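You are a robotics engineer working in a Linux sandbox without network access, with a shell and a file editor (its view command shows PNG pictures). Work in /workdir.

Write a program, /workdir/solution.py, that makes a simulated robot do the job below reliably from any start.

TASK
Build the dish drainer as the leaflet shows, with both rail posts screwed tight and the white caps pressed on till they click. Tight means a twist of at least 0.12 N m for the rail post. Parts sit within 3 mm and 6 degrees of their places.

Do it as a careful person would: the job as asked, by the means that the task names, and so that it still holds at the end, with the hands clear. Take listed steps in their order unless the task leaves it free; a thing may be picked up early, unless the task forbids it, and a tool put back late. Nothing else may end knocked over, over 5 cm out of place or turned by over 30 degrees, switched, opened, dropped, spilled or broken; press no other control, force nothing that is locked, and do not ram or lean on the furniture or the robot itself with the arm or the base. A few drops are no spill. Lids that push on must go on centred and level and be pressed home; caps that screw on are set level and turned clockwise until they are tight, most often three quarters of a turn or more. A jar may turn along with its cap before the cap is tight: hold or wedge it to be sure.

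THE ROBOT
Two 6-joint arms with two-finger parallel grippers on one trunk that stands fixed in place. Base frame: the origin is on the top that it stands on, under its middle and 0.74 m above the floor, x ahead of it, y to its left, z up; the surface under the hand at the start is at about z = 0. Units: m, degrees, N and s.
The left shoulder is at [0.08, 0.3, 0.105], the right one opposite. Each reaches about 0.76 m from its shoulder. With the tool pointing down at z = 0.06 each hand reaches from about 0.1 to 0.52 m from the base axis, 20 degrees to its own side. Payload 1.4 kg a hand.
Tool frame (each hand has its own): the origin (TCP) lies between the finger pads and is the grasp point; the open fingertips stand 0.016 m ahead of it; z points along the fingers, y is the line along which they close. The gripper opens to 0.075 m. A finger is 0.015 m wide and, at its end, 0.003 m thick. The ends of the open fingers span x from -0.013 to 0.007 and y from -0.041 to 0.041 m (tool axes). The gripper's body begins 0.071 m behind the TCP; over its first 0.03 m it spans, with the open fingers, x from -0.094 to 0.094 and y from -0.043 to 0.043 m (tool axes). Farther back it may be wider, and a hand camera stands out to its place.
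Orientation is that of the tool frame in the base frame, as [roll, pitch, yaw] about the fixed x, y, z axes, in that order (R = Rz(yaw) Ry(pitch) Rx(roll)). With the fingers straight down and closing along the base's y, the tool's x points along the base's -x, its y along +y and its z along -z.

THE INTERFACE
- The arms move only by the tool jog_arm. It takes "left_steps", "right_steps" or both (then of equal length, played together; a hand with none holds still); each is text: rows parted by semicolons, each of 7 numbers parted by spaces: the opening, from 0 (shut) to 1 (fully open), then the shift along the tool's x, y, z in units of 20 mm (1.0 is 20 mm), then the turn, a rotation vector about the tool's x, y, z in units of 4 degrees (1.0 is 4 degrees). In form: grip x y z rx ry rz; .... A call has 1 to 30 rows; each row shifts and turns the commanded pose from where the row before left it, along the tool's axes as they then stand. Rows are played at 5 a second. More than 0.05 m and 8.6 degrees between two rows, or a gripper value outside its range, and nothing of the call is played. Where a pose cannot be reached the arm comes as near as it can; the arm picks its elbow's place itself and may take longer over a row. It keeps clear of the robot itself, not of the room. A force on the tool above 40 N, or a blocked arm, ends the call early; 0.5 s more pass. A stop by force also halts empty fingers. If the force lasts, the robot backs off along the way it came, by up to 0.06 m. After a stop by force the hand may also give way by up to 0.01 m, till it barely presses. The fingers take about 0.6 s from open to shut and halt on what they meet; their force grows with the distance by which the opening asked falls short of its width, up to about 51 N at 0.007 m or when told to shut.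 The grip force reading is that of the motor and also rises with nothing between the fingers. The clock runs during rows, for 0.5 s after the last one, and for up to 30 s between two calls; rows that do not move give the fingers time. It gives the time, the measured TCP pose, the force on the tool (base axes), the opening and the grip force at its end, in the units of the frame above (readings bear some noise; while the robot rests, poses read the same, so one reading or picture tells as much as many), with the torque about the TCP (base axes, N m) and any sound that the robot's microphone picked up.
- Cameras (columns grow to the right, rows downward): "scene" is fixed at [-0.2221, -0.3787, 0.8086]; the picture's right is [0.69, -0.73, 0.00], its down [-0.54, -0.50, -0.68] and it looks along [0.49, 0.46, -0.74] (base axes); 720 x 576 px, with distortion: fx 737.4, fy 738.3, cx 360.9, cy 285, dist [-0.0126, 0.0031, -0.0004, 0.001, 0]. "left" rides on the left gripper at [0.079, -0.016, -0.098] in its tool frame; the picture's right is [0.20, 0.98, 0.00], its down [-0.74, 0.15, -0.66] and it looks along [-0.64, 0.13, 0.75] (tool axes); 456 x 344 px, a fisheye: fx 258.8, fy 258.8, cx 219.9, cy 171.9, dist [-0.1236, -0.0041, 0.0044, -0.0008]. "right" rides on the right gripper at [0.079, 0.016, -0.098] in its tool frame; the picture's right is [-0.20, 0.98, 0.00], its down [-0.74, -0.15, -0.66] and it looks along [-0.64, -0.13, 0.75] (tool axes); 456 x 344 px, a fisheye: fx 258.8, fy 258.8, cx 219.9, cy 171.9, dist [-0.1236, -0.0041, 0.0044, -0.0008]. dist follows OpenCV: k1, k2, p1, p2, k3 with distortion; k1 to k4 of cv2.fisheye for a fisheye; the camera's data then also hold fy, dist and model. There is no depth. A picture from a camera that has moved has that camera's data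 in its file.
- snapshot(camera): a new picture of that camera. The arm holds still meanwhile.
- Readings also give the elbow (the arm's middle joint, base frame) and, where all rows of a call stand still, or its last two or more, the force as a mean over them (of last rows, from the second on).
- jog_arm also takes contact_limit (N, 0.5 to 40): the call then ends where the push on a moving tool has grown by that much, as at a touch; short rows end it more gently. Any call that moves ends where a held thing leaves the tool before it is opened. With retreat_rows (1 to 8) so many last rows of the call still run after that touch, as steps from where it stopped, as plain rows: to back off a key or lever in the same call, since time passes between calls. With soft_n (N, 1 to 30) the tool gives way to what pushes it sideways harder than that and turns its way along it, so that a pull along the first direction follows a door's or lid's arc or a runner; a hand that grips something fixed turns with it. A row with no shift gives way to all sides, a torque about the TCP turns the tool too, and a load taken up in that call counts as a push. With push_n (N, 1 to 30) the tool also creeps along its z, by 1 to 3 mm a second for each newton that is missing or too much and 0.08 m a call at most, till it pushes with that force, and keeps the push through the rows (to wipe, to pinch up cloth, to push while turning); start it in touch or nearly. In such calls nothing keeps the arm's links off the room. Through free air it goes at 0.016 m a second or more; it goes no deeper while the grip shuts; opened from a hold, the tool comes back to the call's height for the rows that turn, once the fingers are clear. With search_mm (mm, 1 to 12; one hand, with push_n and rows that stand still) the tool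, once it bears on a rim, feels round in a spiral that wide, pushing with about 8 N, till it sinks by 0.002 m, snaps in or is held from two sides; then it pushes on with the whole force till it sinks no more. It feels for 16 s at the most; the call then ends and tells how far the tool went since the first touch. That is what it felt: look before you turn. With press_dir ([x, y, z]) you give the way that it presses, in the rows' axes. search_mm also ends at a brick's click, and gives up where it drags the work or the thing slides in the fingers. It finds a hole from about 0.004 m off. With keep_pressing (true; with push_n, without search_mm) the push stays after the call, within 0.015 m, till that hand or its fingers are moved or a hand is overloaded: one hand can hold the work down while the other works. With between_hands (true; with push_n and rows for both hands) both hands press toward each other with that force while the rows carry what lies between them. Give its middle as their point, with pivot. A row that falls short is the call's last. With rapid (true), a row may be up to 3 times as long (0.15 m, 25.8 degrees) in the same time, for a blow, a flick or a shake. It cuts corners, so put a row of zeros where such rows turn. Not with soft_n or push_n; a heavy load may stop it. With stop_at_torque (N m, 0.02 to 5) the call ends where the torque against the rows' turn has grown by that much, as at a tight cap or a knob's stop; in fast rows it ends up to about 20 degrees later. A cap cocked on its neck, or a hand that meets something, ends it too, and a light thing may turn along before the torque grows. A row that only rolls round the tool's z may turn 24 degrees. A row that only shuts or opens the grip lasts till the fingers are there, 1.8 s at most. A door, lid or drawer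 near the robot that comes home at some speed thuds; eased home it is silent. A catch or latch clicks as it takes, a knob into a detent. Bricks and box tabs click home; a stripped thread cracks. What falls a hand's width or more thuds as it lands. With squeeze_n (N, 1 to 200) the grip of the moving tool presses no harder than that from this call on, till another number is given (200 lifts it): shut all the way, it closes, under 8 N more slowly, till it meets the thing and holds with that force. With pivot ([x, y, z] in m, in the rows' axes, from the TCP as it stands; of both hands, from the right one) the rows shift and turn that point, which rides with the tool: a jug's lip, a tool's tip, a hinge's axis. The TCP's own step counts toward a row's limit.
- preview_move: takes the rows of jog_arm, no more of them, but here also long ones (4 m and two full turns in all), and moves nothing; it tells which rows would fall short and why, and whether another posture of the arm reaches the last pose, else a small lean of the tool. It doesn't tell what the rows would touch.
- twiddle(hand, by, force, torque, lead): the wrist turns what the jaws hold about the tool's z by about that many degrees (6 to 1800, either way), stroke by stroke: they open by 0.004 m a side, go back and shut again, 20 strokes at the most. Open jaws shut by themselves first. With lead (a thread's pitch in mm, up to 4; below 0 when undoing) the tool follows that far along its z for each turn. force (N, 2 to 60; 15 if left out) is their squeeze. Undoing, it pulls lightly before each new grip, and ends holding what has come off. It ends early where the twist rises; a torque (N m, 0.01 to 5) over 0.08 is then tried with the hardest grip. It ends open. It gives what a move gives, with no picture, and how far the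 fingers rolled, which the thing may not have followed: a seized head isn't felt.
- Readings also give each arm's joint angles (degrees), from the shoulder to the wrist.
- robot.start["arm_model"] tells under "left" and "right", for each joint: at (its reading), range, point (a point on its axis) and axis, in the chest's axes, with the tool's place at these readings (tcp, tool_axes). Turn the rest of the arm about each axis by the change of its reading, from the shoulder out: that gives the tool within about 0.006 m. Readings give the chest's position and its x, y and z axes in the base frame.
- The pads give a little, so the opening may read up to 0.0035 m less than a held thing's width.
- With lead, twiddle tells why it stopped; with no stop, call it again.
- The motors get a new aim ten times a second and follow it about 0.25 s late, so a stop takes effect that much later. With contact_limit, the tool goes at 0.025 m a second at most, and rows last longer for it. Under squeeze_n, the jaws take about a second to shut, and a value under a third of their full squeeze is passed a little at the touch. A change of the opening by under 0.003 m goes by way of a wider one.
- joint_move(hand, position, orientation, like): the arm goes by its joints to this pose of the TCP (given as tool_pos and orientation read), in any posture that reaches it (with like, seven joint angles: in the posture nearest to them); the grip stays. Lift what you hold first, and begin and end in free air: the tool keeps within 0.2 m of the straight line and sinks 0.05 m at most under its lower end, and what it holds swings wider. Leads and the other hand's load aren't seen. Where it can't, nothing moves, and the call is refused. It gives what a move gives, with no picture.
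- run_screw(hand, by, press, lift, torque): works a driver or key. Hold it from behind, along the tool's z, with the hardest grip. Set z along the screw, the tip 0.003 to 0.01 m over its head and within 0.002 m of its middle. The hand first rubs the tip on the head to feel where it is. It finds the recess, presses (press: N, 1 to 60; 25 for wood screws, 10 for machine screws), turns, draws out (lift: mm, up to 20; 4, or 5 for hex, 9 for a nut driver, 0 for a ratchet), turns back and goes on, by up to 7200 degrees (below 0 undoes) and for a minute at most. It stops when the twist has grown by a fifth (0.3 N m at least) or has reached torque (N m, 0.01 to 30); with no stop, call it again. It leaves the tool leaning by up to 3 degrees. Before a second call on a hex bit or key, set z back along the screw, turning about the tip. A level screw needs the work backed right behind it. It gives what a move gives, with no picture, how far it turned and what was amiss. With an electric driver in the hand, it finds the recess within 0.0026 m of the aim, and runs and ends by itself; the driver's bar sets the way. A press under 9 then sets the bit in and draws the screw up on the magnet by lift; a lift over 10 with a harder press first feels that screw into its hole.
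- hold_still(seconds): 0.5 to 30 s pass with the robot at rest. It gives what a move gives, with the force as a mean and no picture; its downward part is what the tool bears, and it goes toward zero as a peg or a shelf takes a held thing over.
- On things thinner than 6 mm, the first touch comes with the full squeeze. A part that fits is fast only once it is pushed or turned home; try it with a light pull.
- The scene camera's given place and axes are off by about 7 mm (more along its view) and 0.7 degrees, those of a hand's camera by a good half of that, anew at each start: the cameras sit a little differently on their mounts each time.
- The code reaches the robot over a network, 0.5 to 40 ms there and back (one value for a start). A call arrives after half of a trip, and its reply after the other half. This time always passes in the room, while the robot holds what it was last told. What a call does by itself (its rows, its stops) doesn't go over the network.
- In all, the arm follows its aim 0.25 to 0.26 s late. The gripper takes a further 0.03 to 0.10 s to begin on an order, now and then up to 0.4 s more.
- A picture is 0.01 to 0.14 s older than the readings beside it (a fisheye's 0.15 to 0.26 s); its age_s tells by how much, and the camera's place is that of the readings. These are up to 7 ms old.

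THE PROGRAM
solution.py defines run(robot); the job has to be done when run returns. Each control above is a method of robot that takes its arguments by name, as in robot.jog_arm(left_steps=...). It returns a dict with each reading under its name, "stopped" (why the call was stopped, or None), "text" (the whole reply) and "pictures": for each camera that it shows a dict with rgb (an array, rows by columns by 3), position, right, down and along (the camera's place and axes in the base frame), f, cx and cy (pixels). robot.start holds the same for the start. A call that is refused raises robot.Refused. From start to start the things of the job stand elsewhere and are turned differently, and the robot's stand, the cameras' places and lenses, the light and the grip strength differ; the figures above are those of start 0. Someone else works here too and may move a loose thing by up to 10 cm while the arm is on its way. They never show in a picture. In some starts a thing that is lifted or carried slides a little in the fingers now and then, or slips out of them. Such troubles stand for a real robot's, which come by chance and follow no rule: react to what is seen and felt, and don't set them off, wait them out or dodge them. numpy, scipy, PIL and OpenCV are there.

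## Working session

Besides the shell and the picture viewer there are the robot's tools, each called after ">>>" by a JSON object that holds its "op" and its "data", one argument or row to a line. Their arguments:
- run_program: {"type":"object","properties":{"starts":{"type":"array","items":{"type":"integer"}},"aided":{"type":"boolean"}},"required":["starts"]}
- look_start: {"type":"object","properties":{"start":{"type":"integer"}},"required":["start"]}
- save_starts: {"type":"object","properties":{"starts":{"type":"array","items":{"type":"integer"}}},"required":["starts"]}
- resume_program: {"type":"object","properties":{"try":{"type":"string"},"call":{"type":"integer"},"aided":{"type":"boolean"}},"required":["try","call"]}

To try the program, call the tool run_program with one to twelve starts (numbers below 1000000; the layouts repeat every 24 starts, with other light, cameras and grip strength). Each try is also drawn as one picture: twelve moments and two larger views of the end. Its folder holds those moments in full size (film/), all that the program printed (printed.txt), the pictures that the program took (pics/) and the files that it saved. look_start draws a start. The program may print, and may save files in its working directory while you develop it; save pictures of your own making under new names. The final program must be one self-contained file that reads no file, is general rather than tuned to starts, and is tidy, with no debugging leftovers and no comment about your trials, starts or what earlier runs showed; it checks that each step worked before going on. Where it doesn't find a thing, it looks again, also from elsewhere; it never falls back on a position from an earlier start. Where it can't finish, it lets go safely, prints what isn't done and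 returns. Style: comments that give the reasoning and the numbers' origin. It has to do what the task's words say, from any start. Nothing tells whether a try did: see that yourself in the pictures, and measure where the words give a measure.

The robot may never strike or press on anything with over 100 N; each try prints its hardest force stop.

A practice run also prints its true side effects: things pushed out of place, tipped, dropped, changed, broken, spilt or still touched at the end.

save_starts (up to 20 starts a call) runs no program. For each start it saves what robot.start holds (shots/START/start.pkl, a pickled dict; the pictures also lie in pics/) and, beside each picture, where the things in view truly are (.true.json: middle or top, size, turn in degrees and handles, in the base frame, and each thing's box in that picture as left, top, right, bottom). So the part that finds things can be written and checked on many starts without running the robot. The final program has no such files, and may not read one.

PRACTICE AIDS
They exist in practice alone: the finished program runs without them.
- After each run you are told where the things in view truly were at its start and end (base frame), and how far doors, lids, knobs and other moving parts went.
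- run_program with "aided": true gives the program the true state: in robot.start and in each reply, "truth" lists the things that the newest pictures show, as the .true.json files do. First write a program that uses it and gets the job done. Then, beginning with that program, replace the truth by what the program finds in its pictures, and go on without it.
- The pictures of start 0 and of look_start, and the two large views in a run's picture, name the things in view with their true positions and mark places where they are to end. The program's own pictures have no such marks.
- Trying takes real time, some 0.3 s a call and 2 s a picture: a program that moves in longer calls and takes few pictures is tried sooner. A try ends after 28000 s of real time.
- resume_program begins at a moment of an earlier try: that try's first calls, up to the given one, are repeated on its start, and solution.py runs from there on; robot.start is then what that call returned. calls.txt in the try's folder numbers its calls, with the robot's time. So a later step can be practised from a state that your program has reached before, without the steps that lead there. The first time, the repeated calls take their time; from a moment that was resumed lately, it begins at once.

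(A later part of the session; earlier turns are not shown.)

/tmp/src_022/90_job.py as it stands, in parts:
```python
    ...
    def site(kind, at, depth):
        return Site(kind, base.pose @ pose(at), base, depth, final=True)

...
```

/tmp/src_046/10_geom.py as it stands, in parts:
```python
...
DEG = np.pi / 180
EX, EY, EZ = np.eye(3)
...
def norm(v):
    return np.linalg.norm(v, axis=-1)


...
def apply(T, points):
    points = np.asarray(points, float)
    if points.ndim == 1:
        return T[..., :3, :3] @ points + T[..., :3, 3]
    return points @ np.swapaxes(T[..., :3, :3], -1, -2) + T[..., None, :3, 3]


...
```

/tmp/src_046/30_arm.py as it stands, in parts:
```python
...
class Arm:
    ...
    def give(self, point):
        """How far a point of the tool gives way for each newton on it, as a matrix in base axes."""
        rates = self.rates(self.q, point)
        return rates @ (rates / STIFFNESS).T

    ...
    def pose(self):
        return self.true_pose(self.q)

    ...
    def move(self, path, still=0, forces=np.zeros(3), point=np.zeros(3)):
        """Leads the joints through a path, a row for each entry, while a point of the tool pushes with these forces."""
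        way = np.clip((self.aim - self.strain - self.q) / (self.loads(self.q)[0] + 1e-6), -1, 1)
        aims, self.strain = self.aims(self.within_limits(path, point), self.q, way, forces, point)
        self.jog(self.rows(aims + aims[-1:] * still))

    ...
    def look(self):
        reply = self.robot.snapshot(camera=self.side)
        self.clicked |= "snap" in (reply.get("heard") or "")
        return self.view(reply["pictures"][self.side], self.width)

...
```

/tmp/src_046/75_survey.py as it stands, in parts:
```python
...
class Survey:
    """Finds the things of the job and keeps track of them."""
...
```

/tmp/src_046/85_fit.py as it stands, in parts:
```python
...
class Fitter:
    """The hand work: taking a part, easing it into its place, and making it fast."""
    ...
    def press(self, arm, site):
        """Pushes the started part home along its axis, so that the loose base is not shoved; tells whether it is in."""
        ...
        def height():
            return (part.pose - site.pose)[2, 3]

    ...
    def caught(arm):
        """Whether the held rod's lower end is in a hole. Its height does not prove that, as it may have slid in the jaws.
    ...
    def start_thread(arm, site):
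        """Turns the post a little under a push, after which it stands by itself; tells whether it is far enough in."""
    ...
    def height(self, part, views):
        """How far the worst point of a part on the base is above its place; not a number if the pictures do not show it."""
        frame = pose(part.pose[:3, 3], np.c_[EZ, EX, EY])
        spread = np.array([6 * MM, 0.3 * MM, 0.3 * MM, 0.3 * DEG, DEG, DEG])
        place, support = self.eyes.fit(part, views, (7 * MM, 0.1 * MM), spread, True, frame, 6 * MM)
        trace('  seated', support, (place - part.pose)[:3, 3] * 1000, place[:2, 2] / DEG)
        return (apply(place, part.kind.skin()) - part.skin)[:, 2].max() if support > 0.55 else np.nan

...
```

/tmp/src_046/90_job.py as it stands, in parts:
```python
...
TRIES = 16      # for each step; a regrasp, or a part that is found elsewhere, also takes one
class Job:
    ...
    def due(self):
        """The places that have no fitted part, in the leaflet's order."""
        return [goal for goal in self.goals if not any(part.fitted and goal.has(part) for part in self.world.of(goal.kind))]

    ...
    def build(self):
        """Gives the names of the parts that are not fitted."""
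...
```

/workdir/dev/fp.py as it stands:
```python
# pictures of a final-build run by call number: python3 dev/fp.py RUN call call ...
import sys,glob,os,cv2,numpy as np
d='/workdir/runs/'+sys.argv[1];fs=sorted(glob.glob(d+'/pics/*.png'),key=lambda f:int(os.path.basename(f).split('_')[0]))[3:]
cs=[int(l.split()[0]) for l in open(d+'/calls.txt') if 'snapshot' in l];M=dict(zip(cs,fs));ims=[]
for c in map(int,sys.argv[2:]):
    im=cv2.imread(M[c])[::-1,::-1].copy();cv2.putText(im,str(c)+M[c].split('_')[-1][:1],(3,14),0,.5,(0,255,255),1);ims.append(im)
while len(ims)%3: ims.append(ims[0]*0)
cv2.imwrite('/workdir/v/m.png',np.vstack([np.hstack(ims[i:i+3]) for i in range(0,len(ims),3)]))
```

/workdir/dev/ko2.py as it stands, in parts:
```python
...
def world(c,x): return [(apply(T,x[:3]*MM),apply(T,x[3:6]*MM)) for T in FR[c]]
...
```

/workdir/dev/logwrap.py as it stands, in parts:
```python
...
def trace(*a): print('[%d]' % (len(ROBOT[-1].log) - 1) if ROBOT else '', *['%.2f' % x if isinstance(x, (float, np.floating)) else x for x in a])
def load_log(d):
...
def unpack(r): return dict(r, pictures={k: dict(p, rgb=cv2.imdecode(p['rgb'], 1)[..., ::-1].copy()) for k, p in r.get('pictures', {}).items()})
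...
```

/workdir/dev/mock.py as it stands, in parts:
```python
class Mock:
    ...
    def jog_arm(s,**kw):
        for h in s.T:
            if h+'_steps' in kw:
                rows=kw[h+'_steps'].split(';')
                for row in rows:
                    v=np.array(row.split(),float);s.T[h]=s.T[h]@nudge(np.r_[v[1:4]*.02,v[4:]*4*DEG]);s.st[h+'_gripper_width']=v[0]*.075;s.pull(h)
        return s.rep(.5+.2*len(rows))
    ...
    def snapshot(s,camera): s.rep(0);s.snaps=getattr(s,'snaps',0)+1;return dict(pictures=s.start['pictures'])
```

View /workdir/v/m.png

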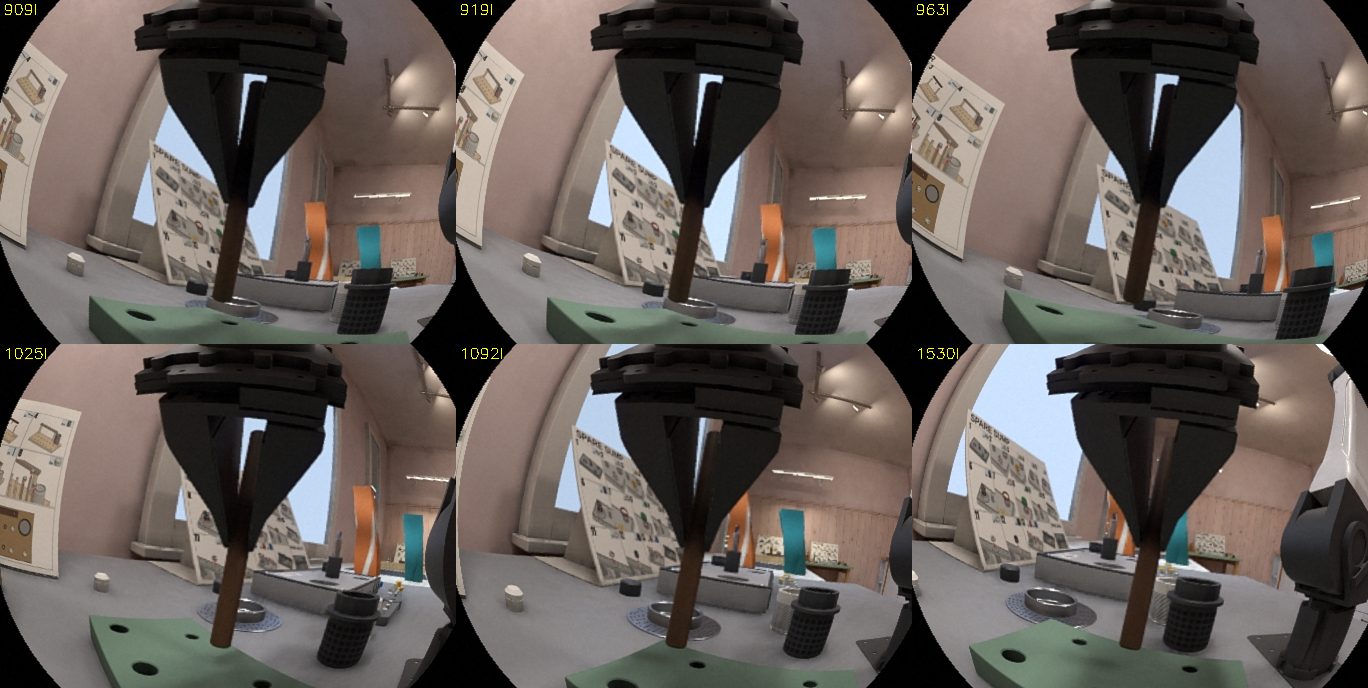

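```bash
cd /workdir; grep -n "def darker" -A16 src/70_find.py; grep -n "def aims" -B1 -A26 src/30_arm.py; cat > dev/p5.py <<'E'
def tests(arm,tag):
    post,rest=arm.held,np.tile(arm.q,(3,1));zs=[];ps=[];ls=[]
    y=arm.pose[:3,1]
    for f in (2*y,-2*y):
        arm.move(rest,forces=f-EZ,point=apply(post.local,0.1*EZ));ps.append(apply(post.pose,0.1*EZ)*1000);ls.append(post.pose[:2,2]/DEG)
    for f in (-1.5,1.5,3,-4):
        arm.move(rest,forces=f*EZ,point=post.local[:3,3]);zs.append(post.pose[2,3]*1000)
    trace('TEST',tag,'tilt',norm(ps[0]-ps[1]),norm(ls[0]-ls[1]),'pull',np.array(zs[1:])-zs[0],'Kzz',np.linalg.inv(arm.give(post.local[:3,3]))[2,2]/1000)
N=[0]
def fasten(self,arm,site):
    if not site.final: return self.press(arm,site)
    if N[0]: tests(arm,'before')
    ok=self.start_thread(arm,site);trace('lean',arm.held.pose[:2,2]/DEG);ok=ok and self.caught(arm)
    if ok: tests(arm,'after');self.eyes.look(arm)
    return ok
def screw(self,post):
    arm=self.world.latest[0];N[0]+=1;self.height(post,[self.eyes.look(arm)])
Fitter.fasten=fasten;Fitter.screw=screw;Survey.review=lambda s:True;TRIES=4
def main(robot):
    job=Job(robot);due=job.due
    job.due=lambda:[g for g in due() if job.goals.index(g)<2]
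    job.build()
E
./build.sh dev/p5.py
```

```text
154:    def darker(self, points, size, views):
155-        """Which of the points has the darkest spot within a patch of this size round it."""
156-        total = np.zeros(len(points))
157-        for view in views:
158-            scale = view.focal[0] / norm(points[0] - view.eye)
159-            if self.in_sight(view, points).all():
160-                darkest = cv2.erode(self.shades(view)[0], np.ones([int(size * scale) | 1] * 2))
161-                total += scale * sample(darkest, view.project(points))
162-        trace('  darker', total / 1000)
163-        return total.argmin()
164-
165-    def cap_posture(self, ground, views):
166-        """How a cap lies on this spot, by its shading: it is the brighter the more it faces up, and its mouth is dark."""
167-        upright, side, overturned = CAP.rests()
168-        places = pose(ground) @ np.r_[[upright, overturned], spin(2, np.arange(0, 360, 10) * DEG) @ side]
169-        body, total = Solid(0, 19, 21), np.zeros(len(places))
170-        for view in views:
226-
227:    def aims(self, path, last, way=0, forces=np.zeros(3), point=np.zeros(3)):
228-        """Aims that run ahead of a path by the joints' friction, lag and strain; and the strain at its end."""
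229-        aims = []
230-        for q, following, force in zip(path, np.r_[path[1:], path[-1:]], np.broadcast_to(forces, (len(path), 3))):
231-            (friction, sag), moves = self.loads(q), np.abs(q - last) > 0.1 * DEG
232-            way, last = np.where(moves, np.sign(q - last), way), np.where(moves, q, last)
233-            strain = sag + force @ self.rates(q, point) / STIFFNESS
234-            aims.append(np.clip(q + way * friction + LAG * (following - q) + strain, *self.limits.T))
235-        return aims, strain
236-
237-    def move(self, path, still=0, forces=np.zeros(3), point=np.zeros(3)):
238-        """Leads the joints through a path, a row for each entry, while a point of the tool pushes with these forces."""
239-        way = np.clip((self.aim - self.strain - self.q) / (self.loads(self.q)[0] + 1e-6), -1, 1)
240-        aims, self.strain = self.aims(self.within_limits(path, point), self.q, way, forces, point)
241-        self.jog(self.rows(aims + aims[-1:] * still))
242-
243-    def settle(self, path, point):
244-        """Follows a path through free air, then corrects by the readings till a point of the tool is where it should be.
245-
246-        A joint that has to turn back gets less than its full friction added, so that it stops short rather than beyond.
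247-        """
248-        self.move(path, still=1, point=point)
249-        q, friction = self.within_limits(path, point)[-1], self.loads(path[-1])[0]
250-        for _ in range(3):
251-            miss = q - self.q
252-            trace('      settle', _, self.rates(q, point) @ miss * 1000, miss / DEG)
253-            if norm(self.rates(q, point) @ miss * [1, 1, 0.3]) < 0.8 * MM:
```

>>> {"op": "run_program", "data": {
  "starts": [1010,94,1000,1003,1007,1008,1009],
  "aided": true
}}

```text
start 1010: the program ran to its end; ended at 276 s after 153 calls; force stops 0; side effects: none; picture: runs/047_start1010/film.png
truly, at the start (base frame, m): drainer base middle [0.363, 0.114, 0.014], turned -92.0 degrees; plate peg middle [0.248, 0.403, 0.054], turned -99.0 degrees; plate peg middle [0.293, 0.396, 0.054], turned -99.0 degrees; plate peg middle [0.337, 0.389, 0.054], turned -99.0 degrees; plate peg middle [0.382, 0.382, 0.054], turned -99.0 degrees; plate peg middle [0.426, 0.375, 0.054], turned -99.0 degrees; plate peg middle [0.24, 0.35, 0.054], turned -99.0 degrees; plate peg middle [0.284, 0.343, 0.054], turned -99.0 degrees; plate peg middle [0.329, 0.336, 0.054], turned -99.0 degrees; plate peg middle [0.373, 0.328, 0.054], turned -99.0 degrees; plate peg middle [0.413, 0.317, 0.054], turned -98.0 degrees; glass peg middle [0.265, -0.13, 0.074], turned -92.0 degrees; glass peg middle [0.315, -0.132, 0.074], turned -92.0 degrees; glass peg middle [0.365, -0.133, 0.074], turned -92.0 degrees; cloth rail middle [0.225, 0.046, 0.008], turned -96.0 degrees; cutlery cup middle [0.16, -0.125, 0.05], turned -3.0 degrees
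truly, at the end (base frame, m): drainer base middle [0.36, 0.112, 0.014], turned -92.0 degrees; plate peg middle [0.248, 0.403, 0.054], turned -99.0 degrees; plate peg middle [0.293, 0.396, 0.054], turned -99.0 degrees; plate peg middle [0.337, 0.389, 0.054], turned -99.0 degrees; plate peg middle [0.382, 0.382, 0.054], turned -99.0 degrees; plate peg middle [0.426, 0.375, 0.054], turned -99.0 degrees; plate peg middle [0.24, 0.35, 0.054], turned -99.0 degrees; plate peg middle [0.284, 0.343, 0.054], turned -99.0 degrees; plate peg middle [0.329, 0.336, 0.054], turned -99.0 degrees; plate peg middle [0.373, 0.328, 0.054], turned -99.0 degrees; plate peg middle [0.413, 0.317, 0.054], turned -98.0 degrees; glass peg middle [0.264, -0.13, 0.074], turned -92.0 degrees; glass peg middle [0.314, -0.132, 0.074], turned -92.0 degrees; glass peg middle [0.364, -0.133, 0.074], turned -92.0 degrees; cloth rail middle [0.225, 0.046, 0.008], turned -96.0 degrees; cutlery cup middle [0.16, -0.125, 0.05], turned -3.0 degrees

start 94: the program ran to its end; ended at 244 s after 131 calls; force stops 0; side effects: none; picture: runs/047_start94/film.png
truly, at the start (base frame, m): drainer base middle [0.373, 0.025, 0.014], turned 87.0 degrees; plate peg middle [0.185, 0.336, 0.054], turned -73.0 degrees; plate peg middle [0.228, 0.349, 0.054], turned -73.0 degrees; plate peg middle [0.271, 0.362, 0.054], turned -73.0 degrees; plate peg middle [0.314, 0.376, 0.054], turned -73.0 degrees; plate peg middle [0.357, 0.389, 0.054], turned -73.0 degrees; plate peg middle [0.2, 0.284, 0.054], turned -73.0 degrees; plate peg middle [0.243, 0.298, 0.054], turned -73.0 degrees; plate peg middle [0.286, 0.311, 0.054], turned -73.0 degrees; plate peg middle [0.329, 0.324, 0.054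], turned -73.0 degrees; plate peg middle [0.372, 0.337, 0.054], turned -73.0 degrees; glass peg middle [0.315, -0.191, 0.074], turned -102.0 degrees; glass peg middle [0.364, -0.201, 0.074], turned -102.0 degrees; glass peg middle [0.413, -0.212, 0.074], turned -102.0 degrees; cloth rail middle [0.239, 0.1, 0.008], turned -84.0 degrees; cutlery cup middle [0.143, -0.114, 0.05], turned 140.0 degrees
truly, at the end (base frame, m): drainer base middle [0.373, 0.025, 0.014], turned 88.0 degrees; plate peg middle [0.185, 0.336, 0.054], turned -73.0 degrees; plate peg middle [0.228, 0.349, 0.054], turned -73.0 degrees; plate peg middle [0.271, 0.362, 0.054], turned -73.0 degrees; plate peg middle [0.314, 0.376, 0.054], turned -73.0 degrees; plate peg middle [0.357, 0.389, 0.054], turned -73.0 degrees; plate peg middle [0.2, 0.284, 0.054], turned -73.0 degrees; plate peg middle [0.243, 0.298, 0.054], turned -73.0 degrees; plate peg middle [0.286, 0.311, 0.054], turned -73.0 degrees; plate peg middle [0.329, 0.324, 0.054], turned -73.0 degrees; plate peg middle [0.372, 0.337, 0.054], turned -73.0 degrees; glass peg middle [0.315, -0.191, 0.074], turned -102.0 degrees; glass peg middle [0.364, -0.201, 0.074], turned -102.0 degrees; glass peg middle [0.413, -0.211, 0.074], turned -102.0 degrees; cloth rail middle [0.239, 0.1, 0.008], turned -84.0 degrees; cutlery cup middle [0.143, -0.114, 0.05], turned 140.0 degrees

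start 1000: the program ran to its end; ended at 230 s after 128 calls; force stops 0; side effects: none; picture: runs/047_start1000/film.png
truly, at the start (base frame, m): drainer base middle [0.36, 0.192, 0.014], turned -92.0 degrees; plate peg middle [0.16, 0.522, 0.054], turned -108.0 degrees; plate peg middle [0.202, 0.508, 0.054], turned -108.0 degrees; plate peg middle [0.245, 0.494, 0.054], turned -108.0 degrees; plate peg middle [0.288, 0.48, 0.054], turned -108.0 degrees; plate peg middle [0.33, 0.465, 0.054], turned -108.0 degrees; plate peg middle [0.143, 0.471, 0.054], turned -108.0 degrees; plate peg middle [0.185, 0.457, 0.054], turned -108.0 degrees; plate peg middle [0.228, 0.443, 0.054], turned -108.0 degrees; plate peg middle [0.271, 0.428, 0.054], turned -108.0 degrees; plate peg middle [0.313, 0.414, 0.054], turned -108.0 degrees; glass peg middle [0.308, -0.051, 0.074], turned -83.0 degrees; glass peg middle [0.358, -0.045, 0.074], turned -83.0 degrees; glass peg middle [0.407, -0.038, 0.074], turned -83.0 degrees; cloth rail middle [0.216, 0.193, 0.008], turned -99.0 degrees; cutlery cup middle [0.101, 0.044, 0.05], turned 80.0 degrees
truly, at the end (base frame, m): drainer base middle [0.358, 0.188, 0.014], turned -93.0 degrees; plate peg middle [0.16, 0.522, 0.054], turned -108.0 degrees; plate peg middle [0.202, 0.508, 0.054], turned -108.0 degrees; plate peg middle [0.245, 0.494, 0.054], turned -108.0 degrees; plate peg middle [0.288, 0.48, 0.054], turned -108.0 degrees; plate peg middle [0.33, 0.465, 0.054], turned -108.0 degrees; plate peg middle [0.143, 0.471, 0.054], turned -108.0 degrees; plate peg middle [0.185, 0.457, 0.054], turned -108.0 degrees; plate peg middle [0.228, 0.443, 0.054], turned -108.0 degrees; plate peg middle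 [0.271, 0.428, 0.054], turned -108.0 degrees; plate peg middle [0.313, 0.414, 0.054], turned -108.0 degrees; glass peg middle [0.308, -0.051, 0.074], turned -83.0 degrees; glass peg middle [0.357, -0.045, 0.074], turned -83.0 degrees; glass peg middle [0.407, -0.039, 0.074], turned -83.0 degrees; cloth rail middle [0.216, 0.193, 0.008], turned -99.0 degrees; cutlery cup middle [0.101, 0.044, 0.05], turned 80.0 degrees

start 1003: the program ran to its end; ended at 282 s after 151 calls; force stops 0; side effects: none; picture: runs/047_start1003/film.png
truly, at the start (base frame, m): drainer base middle [0.344, 0.115, 0.014], turned -85.0 degrees; plate peg middle [0.241, 0.374, 0.054], turned -81.0 degrees; plate peg middle [0.286, 0.381, 0.054], turned -81.0 degrees; plate peg middle [0.33, 0.388, 0.054], turned -81.0 degrees; plate peg middle [0.375, 0.395, 0.054], turned -81.0 degrees; plate peg middle [0.419, 0.401, 0.054], turned -81.0 degrees; plate peg middle [0.25, 0.321, 0.054], turned -81.0 degrees; plate peg middle [0.294, 0.327, 0.054], turned -81.0 degrees; plate peg middle [0.339, 0.334, 0.054], turned -81.0 degrees; plate peg middle [0.383, 0.341, 0.054], turned -81.0 degrees; plate peg middle [0.427, 0.348, 0.054], turned -81.0 degrees; glass peg middle [0.428, -0.133, 0.074], turned -127.0 degrees; glass peg middle [0.468, -0.162, 0.074], turned -127.0 degrees; glass peg middle [0.508, -0.192, 0.074], turned -127.0 degrees; cloth rail middle [0.207, 0.085, 0.008], turned -88.0 degrees; cutlery cup middle [0.193, -0.142, 0.05], turned -136.0 degrees
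truly, at the end (base frame, m): drainer base middle [0.343, 0.113, 0.014], turned -85.0 degrees; plate peg middle [0.241, 0.374, 0.054], turned -81.0 degrees; plate peg middle [0.286, 0.381, 0.054], turned -81.0 degrees; plate peg middle [0.33, 0.388, 0.054], turned -81.0 degrees; plate peg middle [0.375, 0.395, 0.054], turned -81.0 degrees; plate peg middle [0.419, 0.401, 0.054], turned -81.0 degrees; plate peg middle [0.25, 0.321, 0.054], turned -81.0 degrees; plate peg middle [0.294, 0.327, 0.054], turned -81.0 degrees; plate peg middle [0.339, 0.334, 0.054], turned -81.0 degrees; plate peg middle [0.383, 0.341, 0.054], turned -81.0 degrees; plate peg middle [0.427, 0.348, 0.054], turned -81.0 degrees; glass peg middle [0.428, -0.133, 0.074], turned -127.0 degrees; glass peg middle [0.468, -0.162, 0.074], turned -127.0 degrees; glass peg middle [0.508, -0.192, 0.074], turned -127.0 degrees; cloth rail middle [0.207, 0.085, 0.008], turned -88.0 degrees; cutlery cup middle [0.193, -0.142, 0.05], turned -136.0 degrees

start 1007: the program ran to its end; ended at 258 s after 143 calls; force stops 0; side effects: none; picture: runs/047_start1007/film.png
truly, at the start (base frame, m): drainer base middle [0.364, 0.119, 0.014], turned 91.0 degrees; plate peg middle [0.326, 0.41, 0.054], turned -92.0 degrees; plate peg middle [0.371, 0.408, 0.054], turned -92.0 degrees; plate peg middle [0.415, 0.406, 0.054], turned -92.0 degrees; plate peg middle [0.46, 0.404, 0.054], turned -92.0 degrees; plate peg middle [0.505, 0.403, 0.054], turned -92.0 degrees; plate peg middle [0.323, 0.356, 0.054], turned -92.0 degrees; plate peg middle [0.368, 0.354, 0.054], turned -92.0 degrees; plate peg middle [0.413, 0.352, 0.054], turned -92.0 degrees; plate peg middle [0.458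, 0.35, 0.054], turned -92.0 degrees; plate peg middle [0.503, 0.349, 0.054], turned -92.0 degrees; glass peg middle [0.279, -0.135, 0.074], turned -105.0 degrees; glass peg middle [0.327, -0.148, 0.074], turned -105.0 degrees; glass peg middle [0.375, -0.16, 0.074], turned -105.0 degrees; cloth rail middle [0.136, 0.113, 0.008], turned -74.0 degrees; cutlery cup middle [0.165, -0.196, 0.05], turned -66.0 degrees
truly, at the end (base frame, m): drainer base middle [0.36, 0.112, 0.014], turned 92.0 degrees; plate peg middle [0.326, 0.41, 0.054], turned -92.0 degrees; plate peg middle [0.371, 0.408, 0.054], turned -92.0 degrees; plate peg middle [0.415, 0.406, 0.054], turned -92.0 degrees; plate peg middle [0.46, 0.404, 0.054], turned -92.0 degrees; plate peg middle [0.505, 0.403, 0.054], turned -92.0 degrees; plate peg middle [0.323, 0.356, 0.054], turned -92.0 degrees; plate peg middle [0.368, 0.354, 0.054], turned -92.0 degrees; plate peg middle [0.413, 0.352, 0.054], turned -92.0 degrees; plate peg middle [0.458, 0.35, 0.054], turned -92.0 degrees; plate peg middle [0.503, 0.349, 0.054], turned -92.0 degrees; glass peg middle [0.279, -0.135, 0.074], turned -105.0 degrees; glass peg middle [0.327, -0.148, 0.074], turned -105.0 degrees; glass peg middle [0.375, -0.16, 0.074], turned -105.0 degrees; cloth rail middle [0.136, 0.113, 0.008], turned -74.0 degrees; cutlery cup middle [0.165, -0.196, 0.05], turned -66.0 degrees

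start 1008: the program ran to its end; ended at 293 s after 152 calls; force stops 0; side effects: none; picture: runs/047_start1008/film.png
truly, at the start (base frame, m): drainer base middle [0.385, 0.076, 0.014], turned -91.0 degrees; plate peg middle [0.253, 0.38, 0.054], turned -83.0 degrees; plate peg middle [0.298, 0.385, 0.054], turned -83.0 degrees; plate peg middle [0.343, 0.391, 0.054], turned -83.0 degrees; plate peg middle [0.387, 0.397, 0.054], turned -83.0 degrees; plate peg middle [0.432, 0.403, 0.054], turned -83.0 degrees; plate peg middle [0.26, 0.326, 0.054], turned -83.0 degrees; plate peg middle [0.305, 0.332, 0.054], turned -83.0 degrees; plate peg middle [0.349, 0.338, 0.054], turned -83.0 degrees; plate peg middle [0.394, 0.343, 0.054], turned -83.0 degrees; plate peg middle [0.439, 0.349, 0.054], turned -83.0 degrees; glass peg middle [0.34, -0.137, 0.074], turned -110.0 degrees; glass peg middle [0.387, -0.154, 0.074], turned -110.0 degrees; glass peg middle [0.434, -0.171, 0.074], turned -110.0 degrees; cloth rail middle [0.245, 0.108, 0.008], turned -92.0 degrees; cutlery cup middle [0.045, -0.093, 0.05], turned 99.0 degrees
truly, at the end (base frame, m): drainer base middle [0.383, 0.074, 0.014], turned -91.0 degrees; plate peg middle [0.253, 0.38, 0.054], turned -83.0 degrees; plate peg middle [0.298, 0.385, 0.054], turned -83.0 degrees; plate peg middle [0.343, 0.391, 0.054], turned -83.0 degrees; plate peg middle [0.387, 0.397, 0.054], turned -83.0 degrees; plate peg middle [0.432, 0.403, 0.054], turned -83.0 degrees; plate peg middle [0.26, 0.326, 0.054], turned -83.0 degrees; plate peg middle [0.305, 0.332, 0.054], turned -83.0 degrees; plate peg middle [0.349, 0.338, 0.054], turned -83.0 degrees; plate peg middle [0.394, 0.343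, 0.054], turned -83.0 degrees; plate peg middle [0.439, 0.349, 0.054], turned -83.0 degrees; glass peg middle [0.34, -0.137, 0.074], turned -110.0 degrees; glass peg middle [0.387, -0.154, 0.074], turned -110.0 degrees; glass peg middle [0.434, -0.171, 0.074], turned -110.0 degrees; cloth rail middle [0.245, 0.108, 0.008], turned -92.0 degrees; cutlery cup middle [0.045, -0.093, 0.05], turned 99.0 degrees

start 1009: the program ran to its end; ended at 247 s after 133 calls; force stops 0; side effects: none; picture: runs/047_start1009/film.png
truly, at the start (base frame, m): drainer base middle [0.372, 0.199, 0.014], turned -85.0 degrees; plate peg middle [0.248, 0.473, 0.054], turned -89.0 degrees; plate peg middle [0.293, 0.474, 0.054], turned -89.0 degrees; plate peg middle [0.338, 0.475, 0.054], turned -89.0 degrees; plate peg middle [0.383, 0.476, 0.054], turned -89.0 degrees; plate peg middle [0.428, 0.477, 0.054], turned -89.0 degrees; plate peg middle [0.249, 0.419, 0.054], turned -89.0 degrees; plate peg middle [0.294, 0.42, 0.054], turned -89.0 degrees; plate peg middle [0.339, 0.421, 0.054], turned -89.0 degrees; plate peg middle [0.384, 0.422, 0.054], turned -89.0 degrees; plate peg middle [0.429, 0.423, 0.054], turned -89.0 degrees; glass peg middle [0.325, -0.023, 0.074], turned -88.0 degrees; glass peg middle [0.375, -0.021, 0.074], turned -88.0 degrees; glass peg middle [0.424, -0.019, 0.074], turned -88.0 degrees; cloth rail middle [0.202, 0.26, 0.008], turned -77.0 degrees; cutlery cup middle [0.206, -0.058, 0.05], turned -136.0 degrees
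truly, at the end (base frame, m): drainer base middle [0.372, 0.196, 0.014], turned -86.0 degrees; plate peg middle [0.293, 0.474, 0.054], turned -89.0 degrees; plate peg middle [0.338, 0.475, 0.054], turned -89.0 degrees; plate peg middle [0.383, 0.476, 0.054], turned -89.0 degrees; plate peg middle [0.428, 0.477, 0.054], turned -89.0 degrees; plate peg middle [0.249, 0.419, 0.054], turned -89.0 degrees; plate peg middle [0.294, 0.42, 0.054], turned -89.0 degrees; plate peg middle [0.339, 0.421, 0.054], turned -89.0 degrees; plate peg middle [0.384, 0.422, 0.054], turned -89.0 degrees; plate peg middle [0.429, 0.423, 0.054], turned -89.0 degrees; glass peg middle [0.324, -0.023, 0.074], turned -88.0 degrees; glass peg middle [0.374, -0.021, 0.074], turned -88.0 degrees; glass peg middle [0.424, -0.019, 0.074], turned -88.0 degrees; cloth rail middle [0.202, 0.26, 0.008], turned -77.0 degrees; cutlery cup middle [0.206, -0.058, 0.05], turned -136.0 degrees; peg cap middle [0.033, 0.117, 0.011], turned -140.0 degrees
```

```bash
cd /workdir; cp /tmp/final_046.py solution.py; for d in runs/047_*; do echo $d; grep -E "TEST|started|seated|Setback|lean|wiggled|Error" $d/out.txt | cut -c1-110; done
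```

```text
runs/047_start1000
[78]   started [-1.7  -0.85  5.41] [-4.7 -1.8  3.6]
[78] lean [ 0.2 -0.1]
[81]   wiggled rail post 1.96
[87] TEST after tilt 3.86 0.39 pull [ 0.42  0.52 -0.22] Kzz 0.51
[90]   seated 0.75 [-0.53 -1.3   6.  ] [-0.16 -0.06]
[115] TEST before tilt 4.39 0.32 pull [ 0.7   1.11 -1.32] Kzz 0.29
[116]   started [-4.   -5.21  4.75] [-3.4 -5.8  5. ]
[116] lean [0.95 0.79]
[119]   wiggled rail post 1.76
[125] TEST after tilt 3.99 0.33 pull [ 0.81  1.32 -1.01] Kzz 0.25
[128]   seated 0.16 [-0.08  0.27  0.43] [-0.04  0.26]
runs/047_start1003
[102]   started [-4.73  1.    4.91] [-4.7  0.4  4.2]
[102] lean [ 0.78 -0.37]
[105]   wiggled rail post 3.47
[111] TEST after tilt 2.89 0.35 pull [ 0.42  0.49 -0.36] Kzz 0.52
[114]   seated 0.84 [-1.58 -1.27  4.96] [-0.73  0.29]
[138] TEST before tilt 3.83 0.28 pull [ 0.72  1.23 -0.81] Kzz 0.36
[139]   started [-2.86 -3.95  5.04] [-5.4 -5.8  6.5]
[139] lean [0.59 0.64]
[142]   wiggled rail post 4.93
[148] TEST after tilt 4.51 0.28 pull [ 0.8   1.29 -0.61] Kzz 0.40
[151]   seated 0.86 [ 0.49 -2.54 -0.07] [-0.11 -0.11]
runs/047_start1007
Setback: the rail post does not show where it was.
[97]   started [-4.58 -4.99  4.9 ] [-2.4 -5.7  6.5]
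[97] lean [0.91 0.81]
[100]   wiggled rail post 2.38
[106] TEST after tilt 3.76 0.24 pull [-0.07  0.93 -2.01] Kzz 0.28
[109]   seated 0.33 [-0.  -0.  -0.7] [ 0.06 -0.16]
[130] TEST before tilt 3.31 0.45 pull [ 0.4   0.7  -0.39] Kzz 0.50
[131]   started [-2.13 -4.94  6.57] [-1.5 -3.5  5.1]
[131] lean [0.56 0.4 ]
[134]   wiggled rail post 1.81
[140] TEST after tilt 2.29 0.46 pull [ 0.5   0.69 -0.1 ] Kzz 0.50
[143]   seated 0.45 [ 0.67 -1.33  7.44] [0.22 0.17]
runs/047_start1008
[102]   started [-3.31  3.67  5.54] [-5.3  0.3  3.2]
[102] lean [ 0.57 -0.51]
[105]   wiggled rail post 2.51
[111] TEST after tilt 1.63 0.28 pull [ 0.78  0.95 -0.4 ] Kzz 0.41
[114]   seated 0.78 [-0.5   0.33  5.72] [-0.24  0.43]
[139] TEST before tilt 4.10 0.36 pull [ 0.62  2.33 -0.84] Kzz 0.34
[140]   started [-5.75 -4.55  5.02] [-5.8 -6.4  5.8]
[140] lean [1.25 0.56]
[143]   wiggled rail post 2.35
[149] TEST after tilt 3.97 0.35 pull [ 0.42  0.82 -0.71] Kzz 0.30
[152]   seated 0.32 [-0.04  0.19  8.61] [-0.06  0.01]
runs/047_start1009
[85]   started [-4.5  -1.59  1.57] [-4.7 -1.4  2.7]
[85] lean [1.09 0.36]
[88]   wiggled rail post 2.97
[94] TEST after tilt 3.66 0.53 pull [ 0.45  0.55 -0.54] Kzz 0.47
[97]   seated 0.77 [-0.82 -1.89  5.17] [-0.2   0.31]
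[120] TEST before tilt 5.08 0.21 pull [ 1.02  1.52 -1.1 ] Kzz 0.30
[121]   started [-4.02 -2.84  5.84] [-6.4 -7.6  6.1]
[121] lean [0.37 0.47]
[124]   wiggled rail post 4.81
[130] TEST after tilt 4.90 0.33 pull [ 0.82  1.21 -1.38] Kzz 0.25
[133]   seated 0.81 [-0.35 -1.68 -0.26] [-0.4  -0.27]
runs/047_start1010
[100]   started [-5.01  2.22  4.32] [-5.5  0.2  3.6]
[100] lean [ 0.85 -0.32]
[103]   wiggled rail post 4.50
[109] TEST after tilt 3.00 0.48 pull [ 0.5   0.59 -0.56] Kzz 0.47
[112]   seated 0.77 [-0.93  0.2   5.66] [-0.62  0.6 ]
[140] TEST before tilt 3.94 0.23 pull [ 1.22  1.7  -0.67] Kzz 0.38
[141]   started [-3.38 -2.55  4.18] [-5.7 -5.5  6.9]
[141] lean [0.61 0.3 ]
[144]   wiggled rail post 2.29
[150] TEST after tilt 4.70 0.30 pull [-0.09  0.42 -2.  ] Kzz 0.36
[153]   seated 0.30 [-0.11  0.77 -1.24] [ 0.3  -0.57]
runs/047_start94
[84]   started [ 0.12 -2.21  6.39] [-2.6 -4.9  6.5]
[84] lean [0.03 0.42]
[87]   wiggled rail post 4.27
[93] TEST after tilt 3.79 0.44 pull [ 0.43  0.74 -0.86] Kzz 0.45
[96]   seated 0.89 [ 1.01 -1.57 -0.14] [0.3  0.01]
[118] TEST before tilt 2.82 0.49 pull [ 0.15  0.25 -0.17] Kzz 0.65
[119]   started [4.45 0.7  6.04] [-1.7 -3.6  4.6]
[119] lean [-0.93  0.17]
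[122]   wiggled rail post 3.92
[128] TEST after tilt 2.83 0.55 pull [0.06 0.19 0.18] Kzz 0.63
[131]   seated 0.85 [1.11 0.91 6.43] [0.84 0.24]
```

```bash
cd /workdir; cat > solution.py <<'E'
def run(robot):
    def p(t,r): print(t,[r['left_'+k] for k in ('tool_pos','orientation','ft_force','gripper_width')],r.get('heard'))
    p('start',robot.start);robot.snapshot(camera='left');robot.snapshot(camera='scene')
    p('open',robot.jog_arm(left_steps='0.547 0 0 0 0 0 0'));robot.snapshot(camera='left')
    p('wait',robot.hold_still(seconds=1));robot.snapshot(camera='left');robot.snapshot(camera='scene')
E
cat > /tmp/o4.py <<'E'
exec(open('/workdir/dev/off.py').read())
ims=[]
for r,c in (('1000',128),('1007',109),('1008',152),('1010',153)):
    log=load_log('/workdir/runs/047_start'+r)
    ims.append(np.vstack([list(unpack(log[k][2])['pictures'].values())[0]['rgb'][::-1,::-1,::-1][40:,100:360] for k in (c-2,c)]))
cv2.imwrite('/workdir/v/m.png',np.hstack(ims))
E
python3 /tmp/o4.py
```

```text
(no output)
```

>>> {"op": "resume_program", "data": {
  "try": "046_start1010",
  "call": 102
}}

```text
start 1010: the program ran to its end; ended at 212 s after 7 calls; force stops 0; side effects: dd post0 is still touched; picture: runs/048_start1010/film.png
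truly, at the start (base frame, m): drainer base middle [0.363, 0.114, 0.014], turned -92.0 degrees; plate peg middle [0.248, 0.403, 0.054], turned -99.0 degrees; plate peg middle [0.293, 0.396, 0.054], turned -99.0 degrees; plate peg middle [0.337, 0.389, 0.054], turned -99.0 degrees; plate peg middle [0.382, 0.382, 0.054], turned -99.0 degrees; plate peg middle [0.426, 0.375, 0.054], turned -99.0 degrees; plate peg middle [0.24, 0.35, 0.054], turned -99.0 degrees; plate peg middle [0.284, 0.343, 0.054], turned -99.0 degrees; plate peg middle [0.329, 0.336, 0.054], turned -99.0 degrees; plate peg middle [0.373, 0.328, 0.054], turned -99.0 degrees; plate peg middle [0.413, 0.317, 0.054], turned -98.0 degrees; glass peg middle [0.265, -0.13, 0.074], turned -92.0 degrees; glass peg middle [0.315, -0.132, 0.074], turned -92.0 degrees; glass peg middle [0.365, -0.133, 0.074], turned -92.0 degrees; cloth rail middle [0.225, 0.046, 0.008], turned -96.0 degrees; cutlery cup middle [0.16, -0.125, 0.05], turned -3.0 degrees
truly, at the end (base frame, m): drainer base middle [0.363, 0.114, 0.014], turned -92.0 degrees; plate peg middle [0.248, 0.403, 0.054], turned -99.0 degrees; plate peg middle [0.293, 0.396, 0.054], turned -99.0 degrees; plate peg middle [0.337, 0.389, 0.054], turned -99.0 degrees; plate peg middle [0.382, 0.382, 0.054], turned -99.0 degrees; plate peg middle [0.426, 0.375, 0.054], turned -99.0 degrees; plate peg middle [0.24, 0.35, 0.054], turned -99.0 degrees; plate peg middle [0.284, 0.343, 0.054], turned -99.0 degrees; plate peg middle [0.329, 0.336, 0.054], turned -99.0 degrees; plate peg middle [0.373, 0.328, 0.054], turned -99.0 degrees; plate peg middle [0.413, 0.317, 0.054], turned -98.0 degrees; glass peg middle [0.265, -0.13, 0.074], turned -92.0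 degrees; glass peg middle [0.315, -0.132, 0.074], turned -92.0 degrees; glass peg middle [0.365, -0.133, 0.074], turned -92.0 degrees; cloth rail middle [0.225, 0.046, 0.008], turned -96.0 degrees; peg cap middle [0.435, -0.174, 0.011], turned -46.0 degrees
start [[0.4458, 0.2526, 0.1204], [173.8, 32.3, 136.9], [-1.0, 0.0, -2.6], 0.0205] None
open [[0.4456, 0.253, 0.1205], [173.9, 32.3, 137.1], [0.3, -0.2, -0.9], 0.0407] None
wait [[0.4456, 0.2531, 0.1206], [173.9, 32.3, 137.1], [0.3, 0.4, -0.3], 0.0407] None
```

View /workdir/v/m.png

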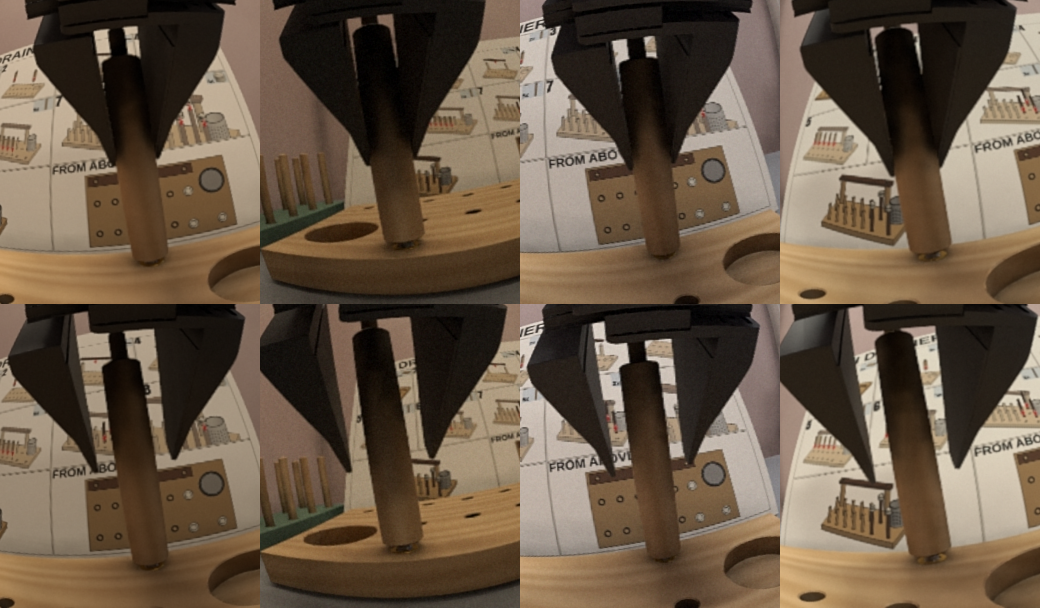

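```bash
cd /workdir; cp /tmp/final_046.py solution.py; ls runs/048_start1010/pics/*.png | tr '\n' ' '; python3 - <<'E'
import glob,cv2,numpy as np
fs=sorted(glob.glob('/workdir/runs/048_start1010/pics/*left.png'))[-3:]
cv2.imwrite('/workdir/v/m.png',np.hstack([cv2.resize(cv2.imread(f)[::-1,::-1][40:,130:340],None,fx=2,fy=2,interpolation=cv2.INTER_CUBIC) for f in fs]))
E
```

```text
runs/048_start1010/pics/129_left.png runs/048_start1010/pics/130_scene.png runs/048_start1010/pics/132_left.png runs/048_start1010/pics/134_left.png runs/048_start1010/pics/135_scene.png 
```

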